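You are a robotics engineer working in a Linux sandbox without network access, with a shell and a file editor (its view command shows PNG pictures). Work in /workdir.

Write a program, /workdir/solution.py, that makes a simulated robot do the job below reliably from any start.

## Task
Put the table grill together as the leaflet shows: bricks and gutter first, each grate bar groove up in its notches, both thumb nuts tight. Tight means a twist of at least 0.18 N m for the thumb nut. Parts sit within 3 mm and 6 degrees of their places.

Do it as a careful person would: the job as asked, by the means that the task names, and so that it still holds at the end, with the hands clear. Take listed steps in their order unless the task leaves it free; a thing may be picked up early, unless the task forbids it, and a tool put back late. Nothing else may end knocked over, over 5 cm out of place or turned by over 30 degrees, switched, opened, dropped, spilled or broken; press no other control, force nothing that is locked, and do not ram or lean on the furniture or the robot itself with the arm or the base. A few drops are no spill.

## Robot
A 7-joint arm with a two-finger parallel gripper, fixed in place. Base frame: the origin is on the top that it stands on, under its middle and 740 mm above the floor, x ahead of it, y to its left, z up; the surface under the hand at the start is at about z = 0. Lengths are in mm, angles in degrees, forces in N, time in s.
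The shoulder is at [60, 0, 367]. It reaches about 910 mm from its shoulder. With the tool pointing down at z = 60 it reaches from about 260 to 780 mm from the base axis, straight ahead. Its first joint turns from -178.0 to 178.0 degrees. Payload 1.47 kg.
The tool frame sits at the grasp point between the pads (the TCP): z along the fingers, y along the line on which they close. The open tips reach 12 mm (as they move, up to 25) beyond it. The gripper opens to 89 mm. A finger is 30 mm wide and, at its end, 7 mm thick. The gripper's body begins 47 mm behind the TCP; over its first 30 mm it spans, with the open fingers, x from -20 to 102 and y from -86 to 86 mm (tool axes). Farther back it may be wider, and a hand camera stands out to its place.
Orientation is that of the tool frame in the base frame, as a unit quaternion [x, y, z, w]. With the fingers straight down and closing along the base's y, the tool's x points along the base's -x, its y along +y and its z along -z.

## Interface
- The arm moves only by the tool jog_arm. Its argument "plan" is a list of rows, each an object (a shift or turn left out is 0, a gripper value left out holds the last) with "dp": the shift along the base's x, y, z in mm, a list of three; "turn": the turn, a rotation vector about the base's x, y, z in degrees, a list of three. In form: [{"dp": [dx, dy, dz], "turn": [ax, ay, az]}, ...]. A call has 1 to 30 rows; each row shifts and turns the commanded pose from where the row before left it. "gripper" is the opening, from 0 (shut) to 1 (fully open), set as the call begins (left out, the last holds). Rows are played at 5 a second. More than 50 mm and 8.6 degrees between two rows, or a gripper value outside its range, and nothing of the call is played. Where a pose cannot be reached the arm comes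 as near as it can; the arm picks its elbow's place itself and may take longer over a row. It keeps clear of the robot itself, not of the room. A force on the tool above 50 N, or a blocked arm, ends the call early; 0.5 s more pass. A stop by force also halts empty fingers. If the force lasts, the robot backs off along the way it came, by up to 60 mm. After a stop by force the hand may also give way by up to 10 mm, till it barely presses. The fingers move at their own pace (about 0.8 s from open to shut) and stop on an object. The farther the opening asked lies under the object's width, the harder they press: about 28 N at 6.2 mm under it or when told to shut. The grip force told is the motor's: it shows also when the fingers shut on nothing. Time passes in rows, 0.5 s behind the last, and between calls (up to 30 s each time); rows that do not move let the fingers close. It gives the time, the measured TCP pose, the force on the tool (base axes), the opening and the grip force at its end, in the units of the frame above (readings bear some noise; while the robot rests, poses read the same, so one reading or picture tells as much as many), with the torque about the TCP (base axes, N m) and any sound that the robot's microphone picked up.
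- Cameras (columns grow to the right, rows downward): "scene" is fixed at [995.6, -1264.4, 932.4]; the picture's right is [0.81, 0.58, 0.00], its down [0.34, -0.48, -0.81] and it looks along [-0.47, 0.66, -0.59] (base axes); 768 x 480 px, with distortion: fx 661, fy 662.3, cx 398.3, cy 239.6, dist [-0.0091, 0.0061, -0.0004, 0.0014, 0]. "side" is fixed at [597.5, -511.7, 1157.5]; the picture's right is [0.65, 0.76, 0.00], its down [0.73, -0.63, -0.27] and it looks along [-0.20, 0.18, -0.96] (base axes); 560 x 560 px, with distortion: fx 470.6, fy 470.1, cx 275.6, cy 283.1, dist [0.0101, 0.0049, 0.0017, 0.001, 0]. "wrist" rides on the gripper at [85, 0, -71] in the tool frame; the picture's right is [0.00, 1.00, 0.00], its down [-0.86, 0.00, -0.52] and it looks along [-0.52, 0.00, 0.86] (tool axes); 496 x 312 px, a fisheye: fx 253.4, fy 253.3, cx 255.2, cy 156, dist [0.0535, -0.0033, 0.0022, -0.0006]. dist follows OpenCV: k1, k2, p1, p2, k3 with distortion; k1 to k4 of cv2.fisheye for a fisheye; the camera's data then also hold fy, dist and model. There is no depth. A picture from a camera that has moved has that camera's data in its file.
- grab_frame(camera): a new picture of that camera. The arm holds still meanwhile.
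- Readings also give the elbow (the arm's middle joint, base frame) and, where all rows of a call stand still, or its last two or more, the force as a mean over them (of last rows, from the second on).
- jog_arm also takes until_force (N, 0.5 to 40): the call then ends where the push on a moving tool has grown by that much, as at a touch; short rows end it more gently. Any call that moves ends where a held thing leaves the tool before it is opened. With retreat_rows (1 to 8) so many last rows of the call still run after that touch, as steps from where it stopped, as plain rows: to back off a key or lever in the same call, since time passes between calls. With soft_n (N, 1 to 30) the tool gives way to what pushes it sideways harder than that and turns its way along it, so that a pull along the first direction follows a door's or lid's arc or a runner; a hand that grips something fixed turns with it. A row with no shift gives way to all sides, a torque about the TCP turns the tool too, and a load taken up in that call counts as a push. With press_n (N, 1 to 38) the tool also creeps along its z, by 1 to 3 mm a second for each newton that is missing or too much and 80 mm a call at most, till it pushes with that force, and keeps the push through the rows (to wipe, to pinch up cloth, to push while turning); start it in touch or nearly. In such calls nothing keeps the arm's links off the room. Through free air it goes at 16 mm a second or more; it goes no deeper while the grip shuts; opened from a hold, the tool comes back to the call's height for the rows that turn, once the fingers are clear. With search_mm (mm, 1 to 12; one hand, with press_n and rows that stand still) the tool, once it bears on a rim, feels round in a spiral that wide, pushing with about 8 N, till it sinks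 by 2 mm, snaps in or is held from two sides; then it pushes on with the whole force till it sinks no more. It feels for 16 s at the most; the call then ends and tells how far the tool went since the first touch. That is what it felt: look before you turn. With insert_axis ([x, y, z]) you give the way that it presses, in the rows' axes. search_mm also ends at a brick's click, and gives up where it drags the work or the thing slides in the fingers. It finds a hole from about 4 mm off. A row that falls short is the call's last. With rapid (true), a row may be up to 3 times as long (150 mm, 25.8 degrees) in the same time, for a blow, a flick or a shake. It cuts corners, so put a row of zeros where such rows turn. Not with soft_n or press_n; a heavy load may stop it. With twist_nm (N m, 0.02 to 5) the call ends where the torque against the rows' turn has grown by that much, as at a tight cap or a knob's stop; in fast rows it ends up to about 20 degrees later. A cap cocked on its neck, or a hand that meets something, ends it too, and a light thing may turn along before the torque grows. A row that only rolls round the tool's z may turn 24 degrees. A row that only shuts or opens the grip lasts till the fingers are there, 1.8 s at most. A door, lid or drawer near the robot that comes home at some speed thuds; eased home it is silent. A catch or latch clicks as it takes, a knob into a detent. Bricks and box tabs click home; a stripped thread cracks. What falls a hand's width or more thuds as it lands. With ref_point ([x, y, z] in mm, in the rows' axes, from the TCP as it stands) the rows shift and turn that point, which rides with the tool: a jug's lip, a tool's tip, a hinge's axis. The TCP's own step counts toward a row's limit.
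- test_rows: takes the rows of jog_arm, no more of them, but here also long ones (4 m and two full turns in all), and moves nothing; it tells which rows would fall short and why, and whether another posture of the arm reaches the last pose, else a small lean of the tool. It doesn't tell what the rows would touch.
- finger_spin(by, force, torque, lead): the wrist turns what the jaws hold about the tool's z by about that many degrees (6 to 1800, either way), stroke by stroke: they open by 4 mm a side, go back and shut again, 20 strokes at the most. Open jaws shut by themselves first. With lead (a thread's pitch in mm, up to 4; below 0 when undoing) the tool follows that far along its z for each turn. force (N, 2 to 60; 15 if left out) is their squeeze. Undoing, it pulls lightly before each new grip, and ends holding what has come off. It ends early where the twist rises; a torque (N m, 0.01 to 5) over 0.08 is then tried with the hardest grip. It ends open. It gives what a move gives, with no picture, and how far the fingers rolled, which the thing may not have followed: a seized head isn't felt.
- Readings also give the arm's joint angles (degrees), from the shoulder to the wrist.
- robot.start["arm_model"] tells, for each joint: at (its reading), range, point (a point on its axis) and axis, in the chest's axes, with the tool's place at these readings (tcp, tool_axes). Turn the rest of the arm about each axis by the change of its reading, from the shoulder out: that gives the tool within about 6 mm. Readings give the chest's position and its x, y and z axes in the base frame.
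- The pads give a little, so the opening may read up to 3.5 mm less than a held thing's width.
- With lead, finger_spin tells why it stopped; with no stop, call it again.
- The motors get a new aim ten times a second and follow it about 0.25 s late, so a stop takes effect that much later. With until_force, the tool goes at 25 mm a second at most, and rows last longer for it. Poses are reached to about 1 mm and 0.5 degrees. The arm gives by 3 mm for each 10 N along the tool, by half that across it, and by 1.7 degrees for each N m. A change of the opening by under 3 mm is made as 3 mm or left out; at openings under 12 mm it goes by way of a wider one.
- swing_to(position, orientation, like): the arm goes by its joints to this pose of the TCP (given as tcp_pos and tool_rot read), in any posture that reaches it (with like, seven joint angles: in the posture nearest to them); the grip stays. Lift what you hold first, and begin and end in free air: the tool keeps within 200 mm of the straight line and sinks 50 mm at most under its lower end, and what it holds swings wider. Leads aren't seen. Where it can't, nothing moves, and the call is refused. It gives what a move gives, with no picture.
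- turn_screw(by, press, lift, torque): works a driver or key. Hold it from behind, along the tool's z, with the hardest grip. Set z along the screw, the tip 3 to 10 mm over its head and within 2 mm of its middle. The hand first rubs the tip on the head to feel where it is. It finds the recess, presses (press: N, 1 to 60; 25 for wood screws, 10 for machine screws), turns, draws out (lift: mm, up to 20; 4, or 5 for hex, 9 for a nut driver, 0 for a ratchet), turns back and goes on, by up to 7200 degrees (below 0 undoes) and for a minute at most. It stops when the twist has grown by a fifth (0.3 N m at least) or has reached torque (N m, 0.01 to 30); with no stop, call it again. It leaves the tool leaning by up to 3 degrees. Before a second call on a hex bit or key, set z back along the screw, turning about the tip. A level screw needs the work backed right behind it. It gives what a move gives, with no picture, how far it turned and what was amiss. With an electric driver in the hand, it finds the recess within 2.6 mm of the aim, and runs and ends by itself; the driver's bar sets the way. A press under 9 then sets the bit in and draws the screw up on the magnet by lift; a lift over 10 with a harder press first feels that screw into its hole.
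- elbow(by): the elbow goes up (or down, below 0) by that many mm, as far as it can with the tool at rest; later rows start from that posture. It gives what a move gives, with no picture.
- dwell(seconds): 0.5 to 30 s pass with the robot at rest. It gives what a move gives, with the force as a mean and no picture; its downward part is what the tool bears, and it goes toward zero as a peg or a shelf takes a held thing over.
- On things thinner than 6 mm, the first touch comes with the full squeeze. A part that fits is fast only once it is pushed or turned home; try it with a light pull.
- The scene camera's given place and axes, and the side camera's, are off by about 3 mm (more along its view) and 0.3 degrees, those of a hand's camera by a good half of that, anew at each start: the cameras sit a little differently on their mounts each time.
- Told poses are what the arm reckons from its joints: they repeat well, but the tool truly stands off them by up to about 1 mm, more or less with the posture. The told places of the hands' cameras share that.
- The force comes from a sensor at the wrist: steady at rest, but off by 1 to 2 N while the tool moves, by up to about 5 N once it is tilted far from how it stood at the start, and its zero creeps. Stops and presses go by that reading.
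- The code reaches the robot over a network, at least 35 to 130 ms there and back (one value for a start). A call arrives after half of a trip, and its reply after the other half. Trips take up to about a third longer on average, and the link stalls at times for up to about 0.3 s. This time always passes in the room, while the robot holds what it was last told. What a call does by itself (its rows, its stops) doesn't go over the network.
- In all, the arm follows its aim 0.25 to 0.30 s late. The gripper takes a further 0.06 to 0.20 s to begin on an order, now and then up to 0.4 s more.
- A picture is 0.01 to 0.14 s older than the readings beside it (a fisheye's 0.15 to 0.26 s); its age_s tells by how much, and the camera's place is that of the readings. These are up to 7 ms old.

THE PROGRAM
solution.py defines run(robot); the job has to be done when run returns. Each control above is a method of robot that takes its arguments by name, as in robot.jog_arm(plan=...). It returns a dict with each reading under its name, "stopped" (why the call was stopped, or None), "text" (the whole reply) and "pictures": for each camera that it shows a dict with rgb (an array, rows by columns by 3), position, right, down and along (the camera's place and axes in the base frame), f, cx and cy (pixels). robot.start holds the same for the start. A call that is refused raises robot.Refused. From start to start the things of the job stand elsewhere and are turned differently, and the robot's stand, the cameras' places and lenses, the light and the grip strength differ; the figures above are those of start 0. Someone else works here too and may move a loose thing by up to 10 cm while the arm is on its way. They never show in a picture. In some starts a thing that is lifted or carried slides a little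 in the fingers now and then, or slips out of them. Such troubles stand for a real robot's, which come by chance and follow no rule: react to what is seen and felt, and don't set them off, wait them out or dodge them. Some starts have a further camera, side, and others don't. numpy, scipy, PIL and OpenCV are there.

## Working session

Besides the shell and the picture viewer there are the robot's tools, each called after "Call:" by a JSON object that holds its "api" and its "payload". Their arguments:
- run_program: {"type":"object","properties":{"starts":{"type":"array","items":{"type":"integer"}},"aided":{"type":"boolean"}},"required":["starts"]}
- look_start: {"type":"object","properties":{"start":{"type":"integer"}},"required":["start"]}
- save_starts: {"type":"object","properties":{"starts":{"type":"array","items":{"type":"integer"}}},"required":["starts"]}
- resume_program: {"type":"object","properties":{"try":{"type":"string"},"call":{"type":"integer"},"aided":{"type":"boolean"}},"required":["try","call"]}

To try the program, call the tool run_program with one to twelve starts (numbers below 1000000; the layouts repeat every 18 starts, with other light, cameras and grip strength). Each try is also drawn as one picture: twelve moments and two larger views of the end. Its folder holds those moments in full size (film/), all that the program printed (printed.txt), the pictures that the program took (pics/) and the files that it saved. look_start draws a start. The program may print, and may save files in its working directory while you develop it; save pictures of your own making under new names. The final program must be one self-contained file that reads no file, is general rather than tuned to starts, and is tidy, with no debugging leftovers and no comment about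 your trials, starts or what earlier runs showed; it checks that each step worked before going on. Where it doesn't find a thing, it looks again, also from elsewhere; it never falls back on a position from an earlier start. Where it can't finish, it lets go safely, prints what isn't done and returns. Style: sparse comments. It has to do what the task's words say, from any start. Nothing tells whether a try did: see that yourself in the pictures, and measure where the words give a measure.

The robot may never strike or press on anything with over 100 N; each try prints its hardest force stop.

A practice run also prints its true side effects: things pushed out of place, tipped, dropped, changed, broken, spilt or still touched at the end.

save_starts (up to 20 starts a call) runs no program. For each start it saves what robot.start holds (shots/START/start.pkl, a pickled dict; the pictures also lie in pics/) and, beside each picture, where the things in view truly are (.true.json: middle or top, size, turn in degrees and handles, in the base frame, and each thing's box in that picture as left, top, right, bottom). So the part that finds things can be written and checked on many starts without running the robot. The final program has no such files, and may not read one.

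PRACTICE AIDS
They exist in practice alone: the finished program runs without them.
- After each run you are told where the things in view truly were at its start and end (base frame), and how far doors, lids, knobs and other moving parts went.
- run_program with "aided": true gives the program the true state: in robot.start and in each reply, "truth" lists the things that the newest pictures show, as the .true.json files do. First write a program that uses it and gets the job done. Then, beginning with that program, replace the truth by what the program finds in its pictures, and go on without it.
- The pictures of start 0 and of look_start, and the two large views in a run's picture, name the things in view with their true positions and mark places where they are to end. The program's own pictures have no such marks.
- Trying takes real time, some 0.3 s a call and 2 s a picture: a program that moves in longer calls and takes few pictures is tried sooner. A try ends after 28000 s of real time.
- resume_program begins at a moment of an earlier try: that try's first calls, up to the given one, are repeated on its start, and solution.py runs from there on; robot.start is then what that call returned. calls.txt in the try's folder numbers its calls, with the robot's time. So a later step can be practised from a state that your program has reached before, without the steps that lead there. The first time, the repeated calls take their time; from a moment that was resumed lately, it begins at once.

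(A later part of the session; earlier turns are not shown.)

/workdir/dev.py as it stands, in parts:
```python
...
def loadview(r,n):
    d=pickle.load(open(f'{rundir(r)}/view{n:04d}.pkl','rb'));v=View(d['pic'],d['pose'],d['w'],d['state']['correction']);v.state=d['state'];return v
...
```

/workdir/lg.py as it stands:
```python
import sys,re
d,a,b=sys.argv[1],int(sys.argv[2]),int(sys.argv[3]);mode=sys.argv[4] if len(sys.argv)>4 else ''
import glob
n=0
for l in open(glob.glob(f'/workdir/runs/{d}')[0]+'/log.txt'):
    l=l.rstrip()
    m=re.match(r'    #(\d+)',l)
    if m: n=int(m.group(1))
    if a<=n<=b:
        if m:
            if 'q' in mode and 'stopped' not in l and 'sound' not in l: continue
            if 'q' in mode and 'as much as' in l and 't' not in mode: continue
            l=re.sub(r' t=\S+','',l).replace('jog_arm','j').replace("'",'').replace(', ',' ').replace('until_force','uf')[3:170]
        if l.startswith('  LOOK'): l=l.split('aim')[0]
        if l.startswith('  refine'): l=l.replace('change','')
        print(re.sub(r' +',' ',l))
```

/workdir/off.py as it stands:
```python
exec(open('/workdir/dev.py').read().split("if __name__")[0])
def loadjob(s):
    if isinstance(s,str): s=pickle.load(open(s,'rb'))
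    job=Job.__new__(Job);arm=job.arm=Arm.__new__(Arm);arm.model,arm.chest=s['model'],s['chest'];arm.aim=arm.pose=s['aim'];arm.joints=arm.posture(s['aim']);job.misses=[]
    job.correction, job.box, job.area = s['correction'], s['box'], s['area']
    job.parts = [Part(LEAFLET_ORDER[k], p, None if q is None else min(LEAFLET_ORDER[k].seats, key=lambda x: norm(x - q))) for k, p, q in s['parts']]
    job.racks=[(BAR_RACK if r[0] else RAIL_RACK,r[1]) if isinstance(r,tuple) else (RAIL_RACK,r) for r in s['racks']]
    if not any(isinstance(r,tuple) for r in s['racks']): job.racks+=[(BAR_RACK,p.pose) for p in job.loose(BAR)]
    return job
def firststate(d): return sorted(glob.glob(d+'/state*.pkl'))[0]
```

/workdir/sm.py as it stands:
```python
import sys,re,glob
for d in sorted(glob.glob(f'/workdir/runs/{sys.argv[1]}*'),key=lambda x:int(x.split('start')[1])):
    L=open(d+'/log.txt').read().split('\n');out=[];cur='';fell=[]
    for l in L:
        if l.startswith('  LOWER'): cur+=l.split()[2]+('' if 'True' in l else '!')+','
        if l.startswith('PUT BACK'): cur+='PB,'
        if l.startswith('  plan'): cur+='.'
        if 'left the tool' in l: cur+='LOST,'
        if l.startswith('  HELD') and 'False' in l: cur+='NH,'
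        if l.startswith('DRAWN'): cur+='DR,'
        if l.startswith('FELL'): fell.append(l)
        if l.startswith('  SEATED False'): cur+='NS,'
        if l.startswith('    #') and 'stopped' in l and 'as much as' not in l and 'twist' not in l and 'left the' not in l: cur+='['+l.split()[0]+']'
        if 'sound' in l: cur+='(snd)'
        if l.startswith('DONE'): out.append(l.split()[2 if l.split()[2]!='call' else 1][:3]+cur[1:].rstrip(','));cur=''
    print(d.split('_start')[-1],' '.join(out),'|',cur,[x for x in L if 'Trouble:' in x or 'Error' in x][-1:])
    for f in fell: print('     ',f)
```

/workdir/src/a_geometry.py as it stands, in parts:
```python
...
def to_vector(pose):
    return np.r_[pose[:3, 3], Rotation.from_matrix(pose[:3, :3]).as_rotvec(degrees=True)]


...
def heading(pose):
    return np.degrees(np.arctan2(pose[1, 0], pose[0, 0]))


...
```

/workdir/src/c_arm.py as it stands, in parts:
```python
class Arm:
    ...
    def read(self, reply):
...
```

Call:
{"api": "run_program", "payload": {"starts": [22,23,29,31,33,36,40,41], "aided": true}}

```text
start 22: the program ran to its end; ended at 1226 s after 542 calls; force stops 0; side effects: none; picture: runs/030_start22/film.png
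truly, at the start (base frame, mm): grill firebox middle [314.0, -294.0, 58.0], turned 95.0 degrees; firebrick middle [532.0, -466.0, 11.0], turned 178.0 degrees; firebrick middle [505.0, -376.0, 11.0], turned 168.0 degrees; firebrick middle [499.0, -281.0, 11.0], turned 175.0 degrees; fat gutter middle [338.0, 99.0, 11.0], turned -179.0 degrees; notched rail middle [362.0, -65.0, 20.0], turned -176.0 degrees; notched rail middle [359.0, -21.0, 20.0], turned -176.0 degrees; wind shield middle [356.0, 25.0, 50.0], turned -176.0 degrees; grate bar middle [520.0, -638.0, 18.0], turned 169.0 degrees; grate bar middle [485.0, -632.0, 18.0], turned 169.0 degrees; grate bar middle [449.0, -625.0, 18.0], turned 169.0 degrees; grate bar middle [414.0, -618.0, 18.0], turned 169.0 degrees; grate bar middle [379.0, -612.0, 18.0], turned 169.0 degrees; grate bar middle [343.0, -605.0, 18.0], turned 169.0 degrees; grate bar middle [308.0, -598.0, 18.0], turned 169.0 degrees; grate bar middle [272.0, -592.0, 18.0], turned 169.0 degrees
truly, at the end (base frame, mm): grill firebox middle [314.0, -294.0, 58.0], turned 95.0 degrees; firebrick middle [294.0, -297.0, 40.0], turned -85.0 degrees; firebrick middle [301.0, -374.0, 40.0], turned 95.0 degrees; firebrick middle [288.0, -218.0, 40.0], turned 95.0 degrees; fat gutter middle [410.0, -287.0, 57.0], turned 95.0 degrees; notched rail middle [359.0, -291.0, 79.0], turned 95.0 degrees; notched rail middle [269.0, -299.0, 79.0], turned 95.0 degrees; wind shield middle [206.0, -304.0, 109.0], turned 95.0 degrees; grate bar middle [322.0, -399.0, 90.0], turned 95.0 degrees; grate bar middle [321.0, -369.0, 90.0], turned 95.0 degrees; grate bar middle [318.0, -339.0, 90.0], turned 95.0 degrees; grate bar middle [316.0, -310.0, 90.0],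 turned 95.0 degrees; grate bar middle [313.0, -280.0, 90.0], turned 94.0 degrees; grate bar middle [310.0, -250.0, 90.0], turned 95.0 degrees; grate bar middle [308.0, -219.0, 90.0], turned -85.0 degrees; grate bar middle [306.0, -190.0, 90.0], turned -85.0 degrees
[0, 0, 0, 0, 0, 0, 0]

start 23: the program ran to its end; ended at 1333 s after 649 calls; force stops 0; side effects: none; picture: runs/030_start23/film.png
truly, at the start (base frame, mm): grill firebox middle [310.0, -313.0, 58.0], turned 85.0 degrees; firebrick middle [537.0, -467.0, 11.0], turned 169.0 degrees; firebrick middle [492.0, -375.0, 11.0], turned -177.0 degrees; firebrick middle [536.0, -303.0, 11.0], turned 178.0 degrees; fat gutter middle [302.0, 105.0, 11.0], turned -173.0 degrees; notched rail middle [311.0, -62.0, 20.0], turned -174.0 degrees; notched rail middle [306.0, -17.0, 20.0], turned -174.0 degrees; wind shield middle [301.0, 28.0, 50.0], turned -174.0 degrees; grate bar middle [474.0, -645.0, 18.0], turned 176.0 degrees; grate bar middle [438.0, -643.0, 18.0], turned 176.0 degrees; grate bar middle [402.0, -640.0, 18.0], turned 176.0 degrees; grate bar middle [366.0, -638.0, 18.0], turned 176.0 degrees; grate bar middle [330.0, -636.0, 18.0], turned 176.0 degrees; grate bar middle [294.0, -633.0, 18.0], turned 176.0 degrees; grate bar middle [258.0, -631.0, 18.0], turned 176.0 degrees; grate bar middle [222.0, -629.0, 18.0], turned 176.0 degrees
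truly, at the end (base frame, mm): grill firebox middle [310.0, -313.0, 58.0], turned 85.0 degrees; firebrick middle [290.0, -312.0, 40.0], turned -95.0 degrees; firebrick middle [283.0, -390.0, 40.0], turned -95.0 degrees; firebrick middle [296.0, -233.0, 40.0], turned -95.0 degrees; fat gutter middle [405.0, -322.0, 57.0], turned 85.0 degrees; notched rail middle [355.0, -317.0, 79.0], turned 85.0 degrees; notched rail middle [265.0, -309.0, 79.0], turned 85.0 degrees; wind shield middle [203.0, -305.0, 109.0], turned 85.0 degrees; grate bar middle [300.0, -418.0, 90.0], turned 85.0 degrees; grate bar middle [302.0, -388.0, 90.0], turned 85.0 degrees; grate bar middle [305.0, -357.0, 90.0], turned 85.0 degrees; grate bar middle [309.0, -328.0, 90.0], turned 85.0 degrees; grate bar middle [311.0, -299.0, 90.0], turned 85.0 degrees; grate bar middle [313.0, -268.0, 90.0], turned -95.0 degrees; grate bar middle [316.0, -238.0, 90.0], turned -95.0 degrees; grate bar middle [319.0, -209.0, 90.0], turned -95.0 degrees
[0, 0, 0, 0, 0, 0, 0]

start 29: the program ran to its end; ended at 911 s after 537 calls; force stops 0; side effects: none; picture: runs/030_start29/film.png
truly, at the start (base frame, mm): grill firebox middle [248.0, -364.0, 58.0], turned 87.0 degrees; firebrick middle [455.0, -505.0, 11.0], turned -178.0 degrees; firebrick middle [432.0, -425.0, 11.0], turned -171.0 degrees; firebrick middle [470.0, -341.0, 11.0], turned 175.0 degrees; fat gutter middle [346.0, 50.0, 11.0], turned 175.0 degrees; notched rail middle [271.0, -118.0, 20.0], turned -174.0 degrees; notched rail middle [267.0, -74.0, 20.0], turned -174.0 degrees; wind shield middle [262.0, -28.0, 50.0], turned -174.0 degrees; grate bar middle [407.0, -667.0, 18.0], turned -180.0 degrees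; grate bar middle [371.0, -667.0, 18.0], turned -180.0 degrees; grate bar middle [335.0, -668.0, 18.0], turned -180.0 degrees; grate bar middle [299.0, -668.0, 18.0], turned -180.0 degrees; grate bar middle [263.0, -668.0, 18.0], turned -180.0 degrees; grate bar middle [227.0, -668.0, 18.0], turned -180.0 degrees; grate bar middle [191.0, -669.0, 18.0], turned -180.0 degrees; grate bar middle [155.0, -669.0, 18.0], turned -180.0 degrees
truly, at the end (base frame, mm): grill firebox middle [248.0, -364.0, 58.0], turned 87.0 degrees; firebrick middle [227.0, -364.0, 40.0], turned -93.0 degrees; firebrick middle [223.0, -441.0, 40.0], turned -93.0 degrees; firebrick middle [232.0, -285.0, 40.0], turned -93.0 degrees; fat gutter middle [343.0, -370.0, 57.0], turned 87.0 degrees; notched rail middle [292.0, -367.0, 79.0], turned 87.0 degrees; notched rail middle [202.0, -362.0, 79.0], turned 87.0 degrees; wind shield middle [141.0, -358.0, 109.0], turned 87.0 degrees; grate bar middle [241.0, -469.0, 90.0], turned 87.0 degrees; grate bar middle [243.0, -439.0, 90.0], turned 87.0 degrees; grate bar middle [245.0, -409.0, 90.0], turned 87.0 degrees; grate bar middle [246.0, -379.0, 90.0], turned 87.0 degrees; grate bar middle [248.0, -349.0, 90.0], turned 87.0 degrees; grate bar middle [250.0, -319.0, 90.0], turned -93.0 degrees; grate bar middle [252.0, -289.0, 90.0], turned -93.0 degrees; grate bar middle [253.0, -259.0, 90.0], turned -93.0 degrees
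le: the arm was stopped on its way: the arm was blocked; the commanded pose is now the measured one

[0, 0, 0, 0, 0, 1, 2]

start 31: the program ran to its end; ended at 1249 s after 576 calls; force stops 0; side effects: none; picture: runs/030_start31/film.png
truly, at the start (base frame, mm): grill firebox middle [274.0, -320.0, 58.0], turned 89.0 degrees; firebrick middle [462.0, -479.0, 11.0], turned -173.0 degrees; firebrick middle [486.0, -388.0, 11.0], turned 174.0 degrees; firebrick middle [470.0, -287.0, 11.0], turned -169.0 degrees; fat gutter middle [274.0, 118.0, 11.0], turned 178.0 degrees; notched rail middle [320.0, -79.0, 20.0], turned 171.0 degrees; notched rail middle [327.0, -34.0, 20.0], turned 171.0 degrees; wind shield middle [334.0, 11.0, 50.0], turned 171.0 degrees; grate bar middle [496.0, -637.0, 18.0], turned -179.0 degrees; grate bar middle [460.0, -638.0, 18.0], turned -179.0 degrees; grate bar middle [424.0, -639.0, 18.0], turned -179.0 degrees; grate bar middle [388.0, -640.0, 18.0], turned -179.0 degrees; grate bar middle [352.0, -641.0, 18.0], turned -179.0 degrees; grate bar middle [316.0, -642.0, 18.0], turned -179.0 degrees; grate bar middle [280.0, -643.0, 18.0], turned -179.0 degrees; grate bar middle [244.0, -644.0, 18.0], turned -179.0 degrees
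truly, at the end (base frame, mm): grill firebox middle [274.0, -320.0, 58.0], turned 89.0 degrees; firebrick middle [252.0, -398.0, 40.0], turned -91.0 degrees; firebrick middle [254.0, -320.0, 40.0], turned -92.0 degrees; firebrick middle [256.0, -240.0, 40.0], turned -91.0 degrees; fat gutter middle [370.0, -322.0, 57.0], turned -91.0 degrees; notched rail middle [319.0, -321.0, 79.0], turned 89.0 degrees; notched rail middle [229.0, -319.0, 79.0], turned 89.0 degrees; wind shield middle [166.0, -317.0, 109.0], turned 89.0 degrees; grate bar middle [271.0, -425.0, 90.0], turned 89.0 degrees; grate bar middle [272.0, -395.0, 90.0], turned 89.0 degrees; grate bar middle [272.0, -365.0, 90.0], turned 88.0 degrees; grate bar middle [274.0, -335.0, 90.0], turned 89.0 degrees; grate bar middle [275.0, -305.0, 90.0], turned 89.0 degrees; grate bar middle [275.0, -275.0, 90.0], turned -91.0 degrees; grate bar middle [276.0, -246.0, 90.0], turned -91.0 degrees; grate bar middle [276.0, -215.0, 90.0], turned -91.0 degrees
[0, 0, 0, 0, 0, 0, 0]

start 33: the program ran to its end; ended at 1170 s after 542 calls; force stops 0; side effects: none; picture: runs/030_start33/film.png
truly, at the start (base frame, mm): grill firebox middle [255.0, -345.0, 58.0], turned 89.0 degrees; firebrick middle [458.0, -508.0, 11.0], turned 178.0 degrees; firebrick middle [491.0, -425.0, 11.0], turned -172.0 degrees; firebrick middle [436.0, -343.0, 11.0], turned 166.0 degrees; fat gutter middle [345.0, 49.0, 11.0], turned -178.0 degrees; notched rail middle [303.0, -113.0, 20.0], turned -177.0 degrees; notched rail middle [300.0, -68.0, 20.0], turned -177.0 degrees; wind shield middle [298.0, -22.0, 50.0], turned -177.0 degrees; grate bar middle [428.0, -695.0, 18.0], turned 169.0 degrees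; grate bar middle [392.0, -688.0, 18.0], turned 169.0 degrees; grate bar middle [357.0, -681.0, 18.0], turned 169.0 degrees; grate bar middle [322.0, -674.0, 18.0], turned 169.0 degrees; grate bar middle [286.0, -667.0, 18.0], turned 169.0 degrees; grate bar middle [251.0, -661.0, 18.0], turned 169.0 degrees; grate bar middle [216.0, -654.0, 18.0], turned 169.0 degrees; grate bar middle [180.0, -647.0, 18.0], turned 169.0 degrees
truly, at the end (base frame, mm): grill firebox middle [255.0, -345.0, 58.0], turned 89.0 degrees; firebrick middle [235.0, -345.0, 40.0], turned -91.0 degrees; firebrick middle [232.0, -423.0, 40.0], turned -91.0 degrees; firebrick middle [236.0, -267.0, 40.0], turned 89.0 degrees; fat gutter middle [349.0, -347.0, 57.0], turned 89.0 degrees; notched rail middle [300.0, -346.0, 79.0], turned 89.0 degrees; notched rail middle [209.0, -344.0, 79.0], turned 89.0 degrees; wind shield middle [148.0, -343.0, 109.0], turned 89.0 degrees; grate bar middle [251.0, -450.0, 90.0], turned 89.0 degrees; grate bar middle [253.0, -420.0, 90.0], turned 88.0 degrees; grate bar middle [254.0, -390.0, 90.0], turned 89.0 degrees; grate bar middle [254.0, -360.0, 90.0], turned 89.0 degrees; grate bar middle [255.0, -330.0, 90.0], turned 89.0 degrees; grate bar middle [255.0, -301.0, 90.0], turned 89.0 degrees; grate bar middle [257.0, -270.0, 90.0], turned -91.0 degrees; grate bar middle [258.0, -240.0, 90.0], turned -91.0 degrees
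[0, 0, 0, 0, 0, 0, 0]

start 36: the program ran to its end; ended at 1251 s after 756 calls; force stops 0; side effects: none; picture: runs/030_start36/film.png
truly, at the start (base frame, mm): grill firebox middle [273.0, -298.0, 58.0], turned 85.0 degrees; firebrick middle [457.0, -461.0, 11.0], turned -177.0 degrees; firebrick middle [488.0, -374.0, 11.0], turned 174.0 degrees; firebrick middle [483.0, -288.0, 11.0], turned -179.0 degrees; fat gutter middle [235.0, 107.0, 11.0], turned -177.0 degrees; notched rail middle [314.0, -58.0, 20.0], turned 176.0 degrees; notched rail middle [317.0, -13.0, 20.0], turned 176.0 degrees; wind shield middle [320.0, 32.0, 50.0], turned 176.0 degrees; grate bar middle [483.0, -606.0, 18.0], turned -175.0 degrees; grate bar middle [447.0, -610.0, 18.0], turned -175.0 degrees; grate bar middle [412.0, -613.0, 18.0], turned -175.0 degrees; grate bar middle [376.0, -616.0, 18.0], turned -175.0 degrees; grate bar middle [340.0, -620.0, 18.0], turned -175.0 degrees; grate bar middle [304.0, -623.0, 18.0], turned -175.0 degrees; grate bar middle [268.0, -626.0, 18.0], turned -175.0 degrees; grate bar middle [232.0, -630.0, 18.0], turned -175.0 degrees
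truly, at the end (base frame, mm): grill firebox middle [273.0, -298.0, 58.0], turned 85.0 degrees; firebrick middle [253.0, -297.0, 40.0], turned -96.0 degrees; firebrick middle [246.0, -374.0, 40.0], turned 84.0 degrees; firebrick middle [260.0, -218.0, 40.0], turned -95.0 degrees; fat gutter middle [368.0, -307.0, 57.0], turned 85.0 degrees; notched rail middle [317.0, -303.0, 79.0], turned 85.0 degrees; notched rail middle [228.0, -294.0, 79.0], turned 84.0 degrees; wind shield middle [167.0, -289.0, 109.0], turned 85.0 degrees; grate bar middle [262.0, -403.0, 90.0], turned 85.0 degrees; grate bar middle [265.0, -373.0, 90.0], turned 84.0 degrees; grate bar middle [269.0, -344.0, 90.0], turned 85.0 degrees; grate bar middle [284.0, -194.0, 90.0], turned -95.0 degrees; grate bar middle [271.0, -313.0, 90.0], turned -95.0 degrees; grate bar middle [274.0, -283.0, 90.0], turned -96.0 degrees; grate bar middle [277.0, -254.0, 90.0], turned -96.0 degrees; grate bar middle [280.0, -224.0, 90.0], turned -95.0 degrees
re it cannot be taken up")
<run_path>.Trouble: a wind shield has fallen where it cannot be taken up

[0, 0, 0, 0, 1, 2, 2]

start 40: the program ran to its end; ended at 2250 s after 1161 calls; force stops 0; side effects: none; picture: runs/030_start40/film.png
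truly, at the start (base frame, mm): grill firebox middle [314.0, -294.0, 58.0], turned 95.0 degrees; firebrick middle [532.0, -466.0, 11.0], turned 178.0 degrees; firebrick middle [505.0, -376.0, 11.0], turned 168.0 degrees; firebrick middle [499.0, -281.0, 11.0], turned 175.0 degrees; fat gutter middle [338.0, 99.0, 11.0], turned -179.0 degrees; notched rail middle [362.0, -65.0, 20.0], turned -176.0 degrees; notched rail middle [359.0, -21.0, 20.0], turned -176.0 degrees; wind shield middle [356.0, 25.0, 50.0], turned -176.0 degrees; grate bar middle [520.0, -638.0, 18.0], turned 169.0 degrees; grate bar middle [485.0, -632.0, 18.0], turned 169.0 degrees; grate bar middle [449.0, -625.0, 18.0], turned 169.0 degrees; grate bar middle [414.0, -618.0, 18.0], turned 169.0 degrees; grate bar middle [379.0, -612.0, 18.0], turned 169.0 degrees; grate bar middle [343.0, -605.0, 18.0], turned 169.0 degrees; grate bar middle [308.0, -598.0, 18.0], turned 169.0 degrees; grate bar middle [272.0, -592.0, 18.0], turned 169.0 degrees
truly, at the end (base frame, mm): grill firebox middle [314.0, -294.0, 58.0], turned 95.0 degrees; firebrick middle [294.0, -297.0, 40.0], turned -86.0 degrees; firebrick middle [300.0, -375.0, 40.0], turned 95.0 degrees; firebrick middle [287.0, -218.0, 40.0], turned 94.0 degrees; fat gutter middle [410.0, -287.0, 57.0], turned -86.0 degrees; notched rail middle [359.0, -292.0, 79.0], turned 95.0 degrees; notched rail middle [269.0, -299.0, 79.0], turned 95.0 degrees; wind shield middle [207.0, -303.0, 109.0], turned 95.0 degrees; grate bar middle [321.0, -400.0, 90.0], turned 94.0 degrees; grate bar middle [320.0, -371.0, 90.0], turned 94.0 degrees; grate bar middle [316.0, -341.0, 90.0], turned 94.0 degrees; grate bar middle [315.0, -310.0, 90.0],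 turned 94.0 degrees; grate bar middle [312.0, -280.0, 90.0], turned 95.0 degrees; grate bar middle [310.0, -250.0, 90.0], turned 95.0 degrees; grate bar middle [308.0, -220.0, 90.0], turned -86.0 degrees; grate bar middle [305.0, -191.0, 90.0], turned -86.0 degrees
[0, 0, 0, 0, 0, 0, 0]

start 41: the program ran to its end; ended at 1282 s after 596 calls; force stops 0; side effects: none; picture: runs/030_start41/film.png
truly, at the start (base frame, mm): grill firebox middle [310.0, -313.0, 58.0], turned 85.0 degrees; firebrick middle [537.0, -467.0, 11.0], turned 169.0 degrees; firebrick middle [492.0, -375.0, 11.0], turned -177.0 degrees; firebrick middle [536.0, -303.0, 11.0], turned 178.0 degrees; fat gutter middle [302.0, 105.0, 11.0], turned -173.0 degrees; notched rail middle [311.0, -62.0, 20.0], turned -174.0 degrees; notched rail middle [306.0, -17.0, 20.0], turned -174.0 degrees; wind shield middle [301.0, 28.0, 50.0], turned -174.0 degrees; grate bar middle [474.0, -645.0, 18.0], turned 176.0 degrees; grate bar middle [438.0, -643.0, 18.0], turned 176.0 degrees; grate bar middle [402.0, -640.0, 18.0], turned 176.0 degrees; grate bar middle [366.0, -638.0, 18.0], turned 176.0 degrees; grate bar middle [330.0, -636.0, 18.0], turned 176.0 degrees; grate bar middle [294.0, -633.0, 18.0], turned 176.0 degrees; grate bar middle [258.0, -631.0, 18.0], turned 176.0 degrees; grate bar middle [222.0, -629.0, 18.0], turned 176.0 degrees
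truly, at the end (base frame, mm): grill firebox middle [310.0, -313.0, 58.0], turned 85.0 degrees; firebrick middle [289.0, -312.0, 40.0], turned -95.0 degrees; firebrick middle [297.0, -233.0, 40.0], turned -95.0 degrees; firebrick middle [282.0, -390.0, 40.0], turned 85.0 degrees; fat gutter middle [406.0, -322.0, 57.0], turned 85.0 degrees; notched rail middle [355.0, -317.0, 79.0], turned 85.0 degrees; notched rail middle [265.0, -309.0, 79.0], turned 85.0 degrees; wind shield middle [202.0, -305.0, 109.0], turned 85.0 degrees; grate bar middle [300.0, -418.0, 90.0], turned 85.0 degrees; grate bar middle [303.0, -388.0, 90.0], turned 85.0 degrees; grate bar middle [305.0, -358.0, 90.0], turned 85.0 degrees; grate bar middle [307.0, -328.0, 90.0], turned 85.0 degrees; grate bar middle [311.0, -298.0, 90.0], turned 85.0 degrees; grate bar middle [315.0, -268.0, 90.0], turned -95.0 degrees; grate bar middle [317.0, -239.0, 90.0], turned -95.0 degrees; grate bar middle [320.0, -209.0, 90.0], turned -95.0 degrees
[0, 0, 0, 0, 0, 0, 0]
```

```bash
cd /workdir; python sm.py 030; grep -E "^(SIGHT|FELL|SETTLED|TRANSFER)" runs/030_start{23,36,40,41,31}/log.txt | cut -c9-220; tail -32 runs/030_start29/log.txt | cut -c1-200 | head -18
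```

```text
22 firLOST,.1 firLOST,.1 fir1 gut1 rai2 rai8 bar1 bar1 bar1 bar1 bar1 bar1 bar1 bar1 shi3 han1 han1 nut1 nut4 |  []
      FELL 34 firebrick from [ 531. -467.   24.]
      FELL 77 firebrick from [ 504. -377.   24.]
23 fir1 fir4 fir1 gut5 rai1 rai1 bar1 bar1 bar1 bar1 bar1 bar1 barLOST,.1 bar1 shi21!,2,PB,.4 han1 hanLOST,.1 nut1 nutNH,..4 |  []
      FELL 332 grate bar from [ 257. -631.  120.]
      FELL 542 handle from [516.  60. 120.]
29 firLOST,.1,PB,.1 fir1 firLOST,.1 gut1 rai1 rai1 bar1 bar1 bar1 bar1 bar1 bar1 bar1 bar1 shi12 han1 | .LOST, ['<run_path>.Trouble: the arm was stopped on its way: the arm was blocked; the commanded pose is now the measured one']
      FELL 35 firebrick from [ 456. -506.  155.]
      FELL 142 firebrick from [ 471. -341.  156.]
      FELL 530 handle from [ 440. -125.  156.]
31 firNH,..1 firR,.1 fir1 gut3 rai2 raiNH,.9 bar1 bar1 bar1 bar1 bar1 bar1 bar1 bar1 shi4 han1 han2 nut2 nut4 |  []
33 fir1 firNH,..1 fir1 gut1 rai1 rai11 bar1 bar1 bar1 bar1 bar1 bar1 bar1 barLOST,.1 shi3 han1 han1 nut3 nut1 |  []
      FELL 376 grate bar from [ 181. -646.   36.]
36 fir1 fir1 fir1 gut21!,32,PB,.DR,.4 rai7 rai1 bar1 bar1 bar.1 bar2 bar1 bar1 bar1 bar.2 | .1,NS,.. ['<run_path>.Trouble: a wind shield has fallen where it cannot be taken up']
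      FELL 453 grate bar from [ 414. -613.   12.]
      FELL 584 grate bar from [342.  58.  12.]
      FELL 724 wind shield from [ 168. -288.   65.]
40 fir5 firLOST,...1,PB,...1,PB,...1,PB,...1,PB,...1,PB,.1,PB,.1 fir1 gut21!,1,PB,.9 rai9 rai11 bar5 bar2 bar21 bar1 bar1 bar1 bar1 bar1 shi21!,1,PB,.NH,.21!,1,PB,.5 han1 han3 nut9 nut4 |  []
      FELL 70 firebrick from [ 359. -388.  159.]
41 fir1 firLOST,.LOST,.1,PB,.6 fir1 gut1 rai2 raiNH,.1 bar2 bar1 bar1 bar1 bar1 bar1 bar2 bar1 shi4 han1 han1 nut1 nut4 |  []
      FELL 59 firebrick from [ 361. -402.  160.]
_start23/log.txt:FELL 332 grate bar from [ 257. -631.  120.]
_start23/log.txt:SIGHT grate bar True [336, 339, 342] [ 256.7 -634.3   20.1] h -92 tilt 1 y_z -0.01 true ([257.0, -635.0, 18.0], 178.0, 0)
_start23/log.txt:SETTLED True False
_start23/log.txt:FELL 542 handle from [516.  60. 120.]
_start23/log.txt:SIGHT handle True [546, 549, 552] [504.6  41.7  12.1] h 129 tilt 1 y_z 0.01 true None
_start23/log.txt:SETTLED True False
_start36/log.txt:FELL 453 grate bar from [ 414. -613.   12.]
_start36/log.txt:SIGHT grate bar True [457, 460, 463] [ 411.7 -612.2   22.6] h 95 tilt 10 y_z -0.17 true ([412.0, -613.0, 18.0], -175.0, 0)
_start36/log.txt:SETTLED True False
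_start36/log.txt:FELL 584 grate bar from [342.  58.  12.]
_start36/log.txt:SIGHT grate bar False [588, 591, 594] [341.8  57.7  20. ] h 175 tilt 0 y_z -0.00 true ([280.0, -224.0, 90.0], -95.0, 0)
_start36/log.txt:SIGHT grate bar False [598, 601, 604] [471.8  57.7  20. ] h 175 tilt 0 y_z -0.00 true ([280.0, -224.0, 90.0], -95.0, 0)
_start36/log.txt:SIGHT grate bar False [608, 611, 614] [211.8  57.7  20. ] h 175 tilt 0 y_z -0.00 true ([280.0, -224.0, 90.0], -95.0, 0)
_start36/log.txt:SIGHT grate bar False [618, 621, 624] [276.8 -54.9  20. ] h 175 tilt 0 y_z -0.00 true ([280.0, -224.0, 90.0], -95.0, 0)
_start36/log.txt:SIGHT grate bar False [628, 631, 634] [406.8 -54.9  20. ] h 175 tilt 0 y_z -0.00 true ([280.0, -224.0, 90.0], -95.0, 0)
_start36/log.txt:SIGHT grate bar False [638, 641, 644] [ 211.8 -167.5   20. ] h 175 tilt 0 y_z -0.00 true ([280.0, -224.0, 90.0], -95.0, 0)
_start36/log.txt:SIGHT grate bar False [648, 651, 654] [ 471.8 -167.5   20. ] h 175 tilt 0 y_z -0.00 true ([280.0, -224.0, 90.0], -95.0, 0)
_start36/log.txt:FELL 724 wind shield from [ 168. -288.   65.]
_start36/log.txt:SIGHT wind shield False [728, 731, 734] [ 168.1 -288.   108.9] h -95 tilt 0 y_z -0.00 true ([167.0, -289.0, 109.0], 85.0, 2)
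_start36/log.txt:SIGHT wind shield True [738, 741, 744] [ 262.5 -235.3  115.2] h -5 tilt 77 y_z 0.97 true ([167.0, -289.0, 109.0], 85.0, 2)
_start36/log.txt:SIGHT wind shield True [748, 751, 754] [ 286.6 -297.4   99.6] h -5 tilt 94 y_z 1.00 true ([167.0, -289.0, 109.0], 85.0, 2)
_start36/log.txt:SETTLED False False
_start40/log.txt:FELL 70 firebrick from [ 359. -388.  159.]
_start40/log.txt:SIGHT firebrick True [74, 77, 80] [ 262.4 -380.9   60.9] h 37 tilt 85 y_z 0.99 true ([263.0, -380.0, 61.0], -143.0, 95)
_start40/log.txt:SIGHT firebrick True [84, 87, 90] [ 262.7 -381.3   61.3] h 37 tilt 84 y_z 0.99 true ([263.0, -380.0, 61.0], -143.0, 95)
_start40/log.txt:SETTLED False False
_start40/log.txt:TRANSFER True [ 472.5 -393.3   27. ] h 125 tilt 90 y_z 1.00
_start40/log.txt:SIGHT firebrick True [114, 117, 120] [ 470.6 -394.1   25.5] h 124 tilt 90 y_z -1.00 true ([471.0, -393.0, 27.0], -56.0, 90)
_start40/log.txt:SETTLED False False
_start40/log.txt:TRANSFER True [ 472.5 -393.3   27. ] h 125 tilt 90 y_z -1.00
_start40/log.txt:SIGHT firebrick True [145, 148, 151] [ 471.4 -394.    25.5] h 124 tilt 89 y_z -1.00 true ([472.0, -393.0, 27.0], -56.0, 90)
_start40/log.txt:SETTLED False False
_start40/log.txt:TRANSFER True [ 472.5 -393.3   27. ] h 125 tilt 90 y_z -1.00
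_start40/log.txt:SIGHT firebrick True [176, 179, 182] [ 471.6 -393.8   25.7] h 125 tilt 89 y_z -1.00 true ([472.0, -393.0, 27.0], -55.0, 90)
_start40/log.txt:SETTLED False False
_start40/log.txt:TRANSFER True [ 472.5 -393.3   27. ] h 125 tilt 90 y_z -1.00
_start40/log.txt:SIGHT firebrick True [206, 209, 212] [ 471.3 -394.1   26. ] h 124 tilt 90 y_z -1.00 true ([472.0, -393.0, 27.0], -55.0, 90)
_start40/log.txt:SETTLED False False
_start40/log.txt:TRANSFER True [ 472.5 -393.3   27. ] h 125 tilt 90 y_z -1.00
_start40/log.txt:SIGHT firebrick True [237, 240, 243] [ 472.2 -393.7   25.6] h 125 tilt 90 y_z 1.00 true ([472.0, -393.0, 27.0], -55.0, 90)
_start40/log.txt:SETTLED False False
_start40/log.txt:TRANSFER True [ 507.4 -390.5   11. ] h 5 tilt 0 y_z -0.00
_start40/log.txt:SIGHT firebrick True [268, 271, 274] [ 507.9 -390.4    9. ] h 4 tilt 0 y_z 0.00 true ([507.0, -390.0, 11.0], -176.0, 180)
_start40/log.txt:SETTLED True False
_start41/log.txt:FELL 59 firebrick from [ 361. -402.  160.]
_start41/log.txt:SIGHT firebrick True [63, 66, 69] [ 342.5 -322.6   52.8] h -95 tilt 34 y_z 0.55 true ([342.0, -323.0, 53.0], -95.0, 35)
_start41/log.txt:SIGHT firebrick True [73, 76, 79] [ 342.9 -322.4   51.8] h -95 tilt 36 y_z 0.58 true ([342.0, -323.0, 53.0], -95.0, 35)
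_start41/log.txt:SETTLED False False
_start41/log.txt:SIGHT firebrick True [92, 95, 98] [ 344.  -321.1   52.1] h -95 tilt 36 y_z 0.59 true ([343.0, -321.0, 53.0], -95.0, 35)
_start41/log.txt:SETTLED False False
_start41/log.txt:TRANSFER True [ 457.8 -346.8   11. ] h -35 tilt 0 y_z 0.00
_start41/log.txt:SIGHT firebrick True [122, 125, 128] [ 458.8 -347.1   10.1] h -35 tilt 1 y_z 0.01 true ([458.0, -347.0, 11.0], -35.0, 0)
_start41/log.txt:SETTLED True False
  File "solution.py", line 1456, in install
    self.retrieve(part, seat)
    ~~~~~~~~~~~~~^^^^^^^^^^^^
  File "solution.py", line 1595, in retrieve
    _retrieve(job, part, seat)
    ~~~~~~~~~^^^^^^^^^^^^^^^^^
  File "solution.py", line 1412, in retrieve
    if not self.locate(part):
           ~~~~~~~~~~~^^^^^^
  File "solution.py", line 1044, in locate
    if self.sight(part) and (norm(kind.middle(part.pose)[:2] - kind.middle(guess)[:2]) < 25
       ~~~~~~~~~~^^^^^^
  File "solution.py", line 1583, in sight
    guess = part.pose; r = _sight(job, part)
                           ~~~~~~^^^^^^^^^^^
  File "solution.py", line 1025, in sight
    views = self.look_around(kind, part.pose)
  File "solution.py", line 1579, in around
```

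```bash
cd /workdir; python lg.py 030_start29 520 540 | cut -c1-200 | head -40; echo; python lg.py 030_start36 0 32 q | head -70
```

```text
 #520 j 3 {gripper: 0.42792792792792794} p=[217.1 -525.8 189.4] w=38.0/0.1 F=[-0.9 0.0 -0.6] M=[-0.03 -0.1 -0.02]
 #521 swing_to 0 {} p=[440.7 -125.0 189.0] w=38.0/0.1 F=[-1.0 0.0 -0.7] M=[-0.02 -0.13 -0.02]
 #522 j 2 {} p=[440.7 -125.0 189.0] w=38.0/0.1 F=[-0.7 0.0 -0.5] M=[-0.03 -0.08 -0.02]
 LOOK 523 
 search handle [1.73]
 refine handle share 0.86 [-0.11 -0.37 -0. 0. 0. 0.05] at [ 439.86 -124.69 -0. ] -85.22
 #524 j 26 {uf: 8} p=[440.1 -124.6 64.4] w=38.0/0.1 F=[-0.7 0.2 -0.5] M=[-0.05 -0.07 -0.02]
 #525 j 2 {} p=[440.0 -124.6 64.3] w=38.0/0.1 F=[-0.9 0.2 -0.5] M=[-0.05 -0.11 -0.02]
 LOOK 526 
 refine handle share 0.86 [-0.28 -0.33 0. 0. -0. -0.06] at [ 439.5 -124.44 0. ] -85.28
 THERE handle True
 #527 j 10 {uf: 5} p=[440.8 -125.3 34.9] w=38.0/0.1 F=[-1.0 0.1 -0.6] M=[-0.05 -0.12 -0.02]
 #528 j 3 {gripper: 0.0} p=[440.1 -124.8 33.9] w=23.9/28.4 F=[-0.6 0.1 -0.5] M=[-0.05 -0.07 -0.02]
 #529 j 3 {} p=[440.0 -125.0 58.7] w=23.9/27.9 F=[-0.5 -0.1 -1.0] M=[-0.02 -0.05 -0.02]
 #530 j 5 {} p=[440.1 -124.7 190.3] w=0.0/22.7 F=[-0.6 0.0 -0.5] M=[-0.02 -0.06 -0.02] stopped in row 5: the held thing left the tool; the commanded pose is heard=thu
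FELL 530 handle from [ 440. -125. 156.]
 #531 j 3 {gripper: 0.13513513513513514} p=[440.1 -124.7 189.9] w=12.0/0.0 F=[-0.6 0.1 -0.5] M=[-0.04 -0.06 -0.02]
 #532 swing_to 0 {} p=[320.7 -79.1 235.0] w=12.0/0.1 F=[-0.6 -0.8 -0.7] M=[0.04 -0.07 0.01]
 #533 j 2 {} p=[321.2 -79.2 235.0] w=12.0/0.1 F=[-0.7 -0.7 -0.8] M=[0.03 -0.08 0.02]
 LOOK 534 
 #535 swing_to 0 {} p=[461.6 -76.5 236.2] w=12.0/0.1 F=[-0.6 -1.0 -0.5] M=[0.07 -0.05 -0.01] the arm was blocked; the commanded pose is now the measured one the wrist 
Traceback (most recent call last):
 File "solution.py", line 1639, in run
 while job.vacant(kind): job.install(kind)
 ~~~~~~~~~~~^^^^^^
 File "solution.py", line 1499, in g
 r = f(*a, **k)
 File "solution.py", line 1456, in install
 self.retrieve(part, seat)
 ~~~~~~~~~~~~~^^^^^^^^^^^^
 File "solution.py", line 1595, in retrieve
 _retrieve(job, part, seat)
 ~~~~~~~~~^^^^^^^^^^^^^^^^^
 File "solution.py", line 1412, in retrieve
 if not self.locate(part):
 ~~~~~~~~~~~^^^^^^
 File "solution.py", line 1044, in locate
 if self.sight(part) and (norm(kind.middle(part.pose)[:2] - kind.middle(guess)[:2]) < 25
 ~~~~~~~~~~^^^^^^
 File "solution.py", line 1583, in sight

 LOOK 3 
 search box [0.5]
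 LOOK 6 
 LOOK 9 
 LOOK 12 
 refine box share 0.71 [-0. -0.01 -0. 0. 0. 0.03] at [ 252.69 -296.12 0.06] 84.57
 refine box share 0.77 [-0.16 -0.01 0. 0. -0. -0. ] at [ 252.68 -296.27 0.06] 84.54
 refine box share 0.69 [ 0.14 0.01 0. -0. -0. -0.03] at [ 252.69 -295.97 0.06] 84.51
 refine box share 0.78 [-0.04 0.03 -0. -0. 0. -0.02] at [ 252.65 -296.15 0.06] 84.52
 LOOK 15 
 search firebrick [1.9 1.89 1.75]
 refine firebrick share 0.98 [0.5 0.25 0. 0. 0. 1.73] at [ 487.76 -373.93 0. ] -5.77
 refine firebrick share 0.82 [-1.3 -0.59 0. -0. 0. -0.61] at [ 455.97 -460.79 0. ] 3.14
 refine firebrick share 0.93 [-1.06 2.44 0. -0. 0. 0.54] at [ 482.17 -287.67 0. ] 0.54
 search thumb nut [1.69 1.63]
 refine thumb nut share 0.86 [0.25 0.12 0. 0. 0. 0. ] at [ 439.48 -167.99 0. ] 0.00
 refine thumb nut share 0.78 [-1.04 0.33 0. 0. -0. 0. ] at [ 494.19 -209.79 0. ] 0.00
 LOOK 18 
 search handle [1.7 1.58]
 refine handle share 0.92 [-0.24 -0.19 0. 0. -0. -1.1 ] at [ 509.4 -114.37 0. ] 82.69
 refine handle share 0.93 [-0.9 0.27 0. -0. -0. -0.03] at [481.45 58.8 0. ] -86.92
 LOOK 21 
 search notched rail [0.89 0.84 0.56 0.56 0.45 0.44 0.43 0.43 0.42 0.42 0.42 0.42]
 refine notched rail share 0.84 [-0.37 -0.57 0. -0. -0. -0.55] at [316.97 -12.66 6. ] -4.30
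 refine notched rail share 0.68 [ 0.13 0.37 -0. 0. -0. -0.47] at [313.53 -57.75 6. ] -4.22
 refine notched rail share 0.41 [ 0.1 -2.7 -0. 0. -0. 0.48] at [301.3 -54.81 6. ] -3.27
 refine notched rail share 0.17 [-7.96 0.88 -0. 0. -0. 1.08] at [275.52 47.46 6. ] -3.92
 refine notched rail share 0.46 [-0.54 1.6 0. -0. -0. -1.34] at [316.87 -16.5 6. ] -2.59
 refine notched rail share 0.26 [ 2.47 0.89 0. -0. -0. 2.19] at [385.84 138.77 6. ] 2.19
 refine notched rail share 0.12 [-1.59 1.34 -0. 0. -0. 0.9 ] at [291.97 41.43 6. ] -6.60
 refine notched rail share 0.44 [-0.47 0.26 -0. -0. -0. 1.54] at [312.95 -63.79 6. ] -7.21
 refine notched rail share 0.24 [ 0.73 0.35 -0. 0. -0. 0.76] at [308.05 124.33 6. ] 8.26
 refine notched rail share 0.46 [ 0.34 -1.77 -0. -0. -0. 0.61] at [317.48 -7.91 6. ] -6.89
 refine notched rail share 0.06 [ 2.65 1.42 0. -0. -0. 0.52] at [288.13 37.07 6. ] -4.48
 refine notched rail share 0.12 [-0.32 -2.19 -0. -0. -0. -1.44] at [295. 47.71 6. ] -2.69
 search fat gutter [1.19]
 refine fat gutter share 0.52 [-0.42 1.68 0. 0. -0. -1.36] at [234.83 107.53 0. ] 2.92
 slide 1.00
 refine fat gutter share 0.55 [-0.89 0.32 0. 0. -0. -0.34] at [234.92 107.85 0. ] 2.59
 search wind shield [1.71]
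 refine wind shield share 0.60 [-0.01 -0.45 -0. -0. 0. 0.28] at [317.33 33.44 6. ] -4.46
 slide 0.00
 refine wind shield share 0.60 [-0. -0.05 -0. -0. 0. -0. ] at [317.32 33.39 6. ] -4.46
 LOOK 24 
 search fat gutter [1.55 0.88 0.83]
 refine fat gutter share 0.88 [ 0.12 -0.28 0. 0. -0. -0.2 ] at [234.81 107.31 0. ] 2.65
 slide 1.00
 refine fat gutter share 0.83 [-0.93 0. 0. 0. -0. -0.01] at [234.88 107.32 0. ] 2.65
 refine fat gutter share 0.43 [ 0.11 -0.97 0. 0. 0. 0.38] at [216.79 158.6 0. ] 0.38
 slide 60.00
 refine fat gutter share 0.06 [ 0.39 -0.04 -0. 0. -0. -0.12] at [277.18 158.96 -0. ] 0.25
 refine fat gutter share 0.49 [-0.44 -0.25 -0. -0. -0. 0.08] at [342.22 19.36 -0. ] -4.20
 slide -21.00
 refine fat gutter share 0.00 [ 0.06 -0.12 -0. -0. 0. -0.06] at [321.33 20.78 -0. ] -4.26
 LOOK 27 
 search grate bar [1.23 1.17 1.15 1.14 1.12 1.11 1.09 1.01 0.81 0.74 0.61 0.6 ]
 refine grate bar share 0.74 [-0.6 0.61 0. 0. -0. 0.09] at [ 232.13 -629.32 12. ] 95.39
 slide 0.00
 refine grate bar share 0.74 [ 0. 0. 0. 0. -0. -0.] at [ 232.12 -629.32 12. ] 95.38
 refine grate bar share 0.69 [ 0.68 2.48 -0. 0. -0. 0.13] at [ 266.15 -626.22 12. ] 95.43
 slide -1.00
 refine grate bar share 0.69 [ 0.9 0.07 -0. 0. -0. -0.07] at [ 266.1 -626.32 12. ] 95.36
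 refine grate bar share 0.63 [ 3.73 0.03 0. -0. -0. -0.05] at [ 448.31 -608.95 12. ] 95.25
 slide -1.00
 refine grate bar share 0.61 [ 0.9 -0.07 0. -0. -0. -0.03] at [ 448.39 -609.05 12. ] 95.22
 refine grate bar share 0.44 [ 0.31 -0.93 -0. -0. 0. -0.52] at [ 413.58 -612.27 12. ] 94.77
 slide -0.00
 refine grate bar share 0.51 [-0.46 -0.59 -0. -0. 0. 0.44] at [ 414.21 -612.68 12. ] 95.22
 refine grate bar share 0.46 [ 2.08 0.71 0. -0. -0. -0.03] at [ 303.79 -622.66 12. ] 95.27
 slide 0.00
```

View /workdir/runs/030_start29/film.png

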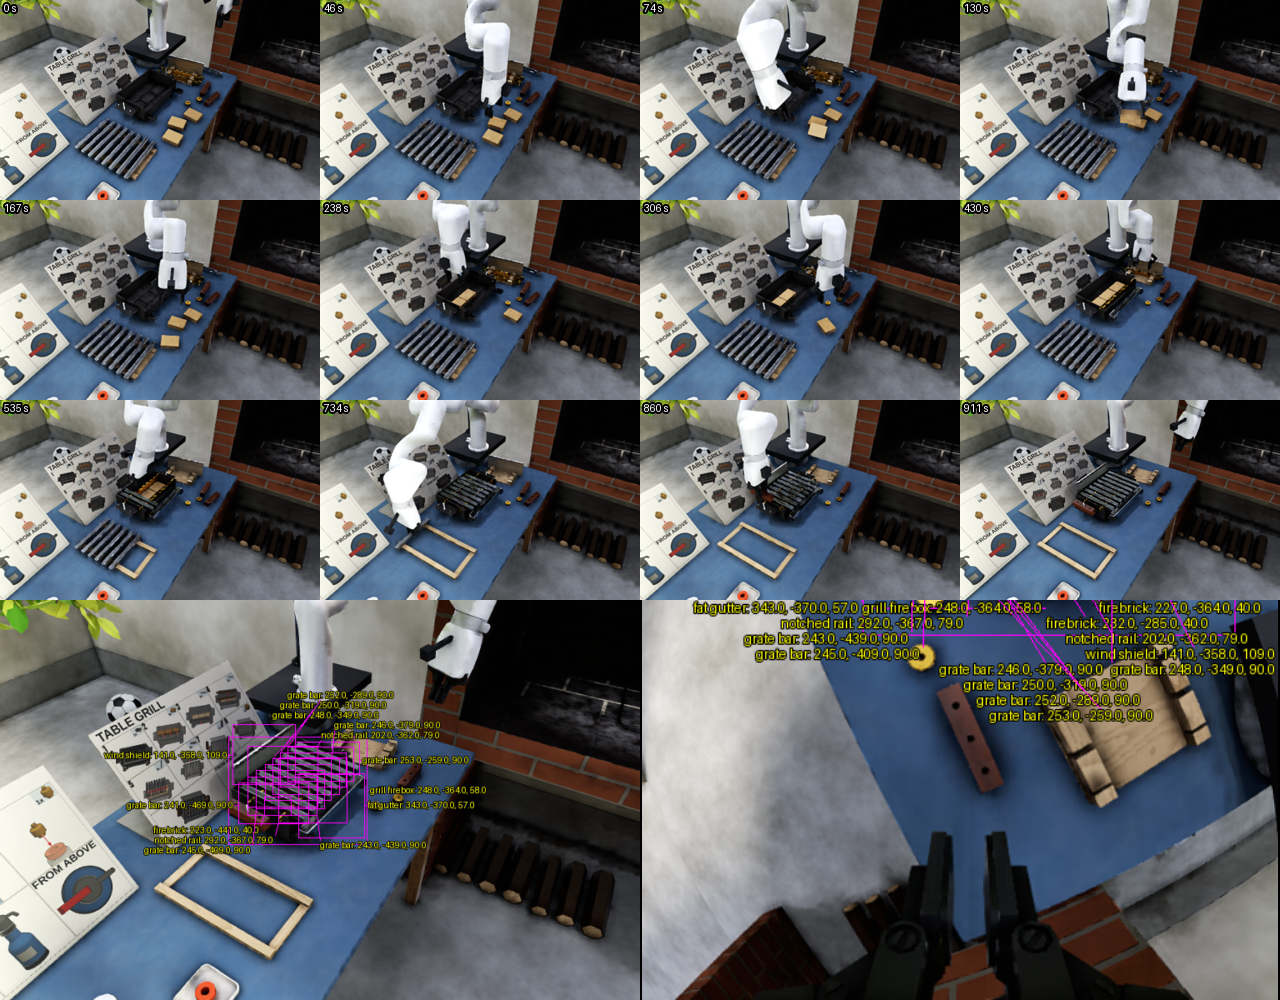

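```bash
cd /workdir; grep "#535" runs/030_start29/log.txt; grep -n "^535\|^ *535" runs/030_start29/calls.txt | cut -c1-400; grep -h -o "the wrist [a-z ]*=.*" runs/*/log.txt | sort | uniq -c; python - <<'EOF'
exec(open('/workdir/off.py').read())
job=loadjob('/workdir/runs/030_start29/state0530.pkl')
print(job.area, job.box[:3,3])
v=loadview('030_start29',534); print(to_vector(v.tool), heading(v.tool))
EOF
sed -n 532,537p runs/030_start29/calls.txt | cut -c1-400
```

```text
    #535 t=910.4 swing_to 0 {} p=[461.6, -76.5, 236.2] w=12.0/0.1 F=[-0.6, -1.0, -0.5] M=[0.07, -0.05, -0.01] the arm was blocked; the commanded pose is now the measured one the wrist leant on something, up to 19 N= stops so far=1
535:535 910.4 s swing_to
      1 the wrist rose to the torque ask fingers rolled=373.0 strokes=5
      1 the wrist rose to the torque ask fingers rolled=394.0 strokes=4
      2 the wrist rose to the torque asked for fingers rolled=343.0 strokes=4
      1 the wrist rose to the torque asked for fingers rolled=346.0 strokes=5
      1 the wrist rose to the torque asked for fingers rolled=350.0 strokes=5
      1 the wrist rose to the torque asked for fingers rolled=352.0 strokes=4
      1 the wrist rose to the torque asked for fingers rolled=353.0 strokes=4
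      1 the wrist rose to the torque asked for fingers rolled=356.0 strokes=5
      1 the wrist rose to the torque asked for fingers rolled=357.0 strokes=5
      1 the wrist rose to the torque asked for fingers rolled=361.0 strokes=5
      1 the wrist rose to the torque asked for fingers rolled=362.0 strokes=5
      1 the wrist rose to the torque asked for fingers rolled=363.0 strokes=4
      1 the wrist rose to the torque asked for fingers rolled=368.0 strokes=5
      1 the wrist rose to the torque asked for fingers rolled=375.0 strokes=4
      1 the wrist rose to the torque asked for fingers rolled=375.0 strokes=5
      1 the wrist rose to the torque asked for fingers rolled=376.0 strokes=4
      1 the wrist rose to the torque asked for fingers rolled=376.0 strokes=5
      2 the wrist rose to the torque asked for fingers rolled=377.0 strokes=4
      2 the wrist rose to the torque asked for fingers rolled=377.0 strokes=5
      1 the wrist rose to the torque asked for fingers rolled=382.0 strokes=5
      1 the wrist rose to the torque asked for fingers rolled=383.0 strokes=4
      1 the wrist rose to the torque asked for fingers rolled=385.0 strokes=4
      1 the wrist rose to the torque asked for fingers rolled=389.0 strokes=5
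      1 the wrist rose to the torque asked for fingers rolled=402.0 strokes=5
      1 the wrist rose to the torque asked for fingers rolled=480.0 strokes=5
[[ 128.08  524.61]
 [-763.43   73.54]] [ 227.31 -362.5     0.02]
[ 321.2   -79.2   235.    121.51 -111.78   21.12] -85.19592465700161
532 907.5 s swing_to
533 908.6 s jog_arm
534 908.6 s grab_frame
535 910.4 s swing_to
536 910.5 s grab_frame
537 911.3 s jog_arm
```

```bash
cd /workdir; ls runs/030_start29/pics | tail -4; ls runs/030_start29/film; ls shots | tr '\n' ' '; python - <<'EOF'
import cv2,glob,numpy as np
a=cv2.imread(sorted(glob.glob('/workdir/runs/030_start29/pics/*scene*.png'))[-1])
b=cv2.imread('/workdir/start0/pics/000_side.png')
a=cv2.resize(a,(896,560))
cv2.imwrite('/workdir/v/a.png',np.hstack([a,b]))
EOF
```

```text
584_wrist.json
584_wrist.png
586_scene.json
586_scene.png
00_0s.png
01_46s.png
02_74s.png
03_130s.png
04_167s.png
05_238s.png
06_306s.png
07_430s.png
08_535s.png
09_734s.png
10_860s.png
11_911s.png
0 1 10 11 12 13 14 15 16 17 2 3 4 5 6 7 8 9 
```

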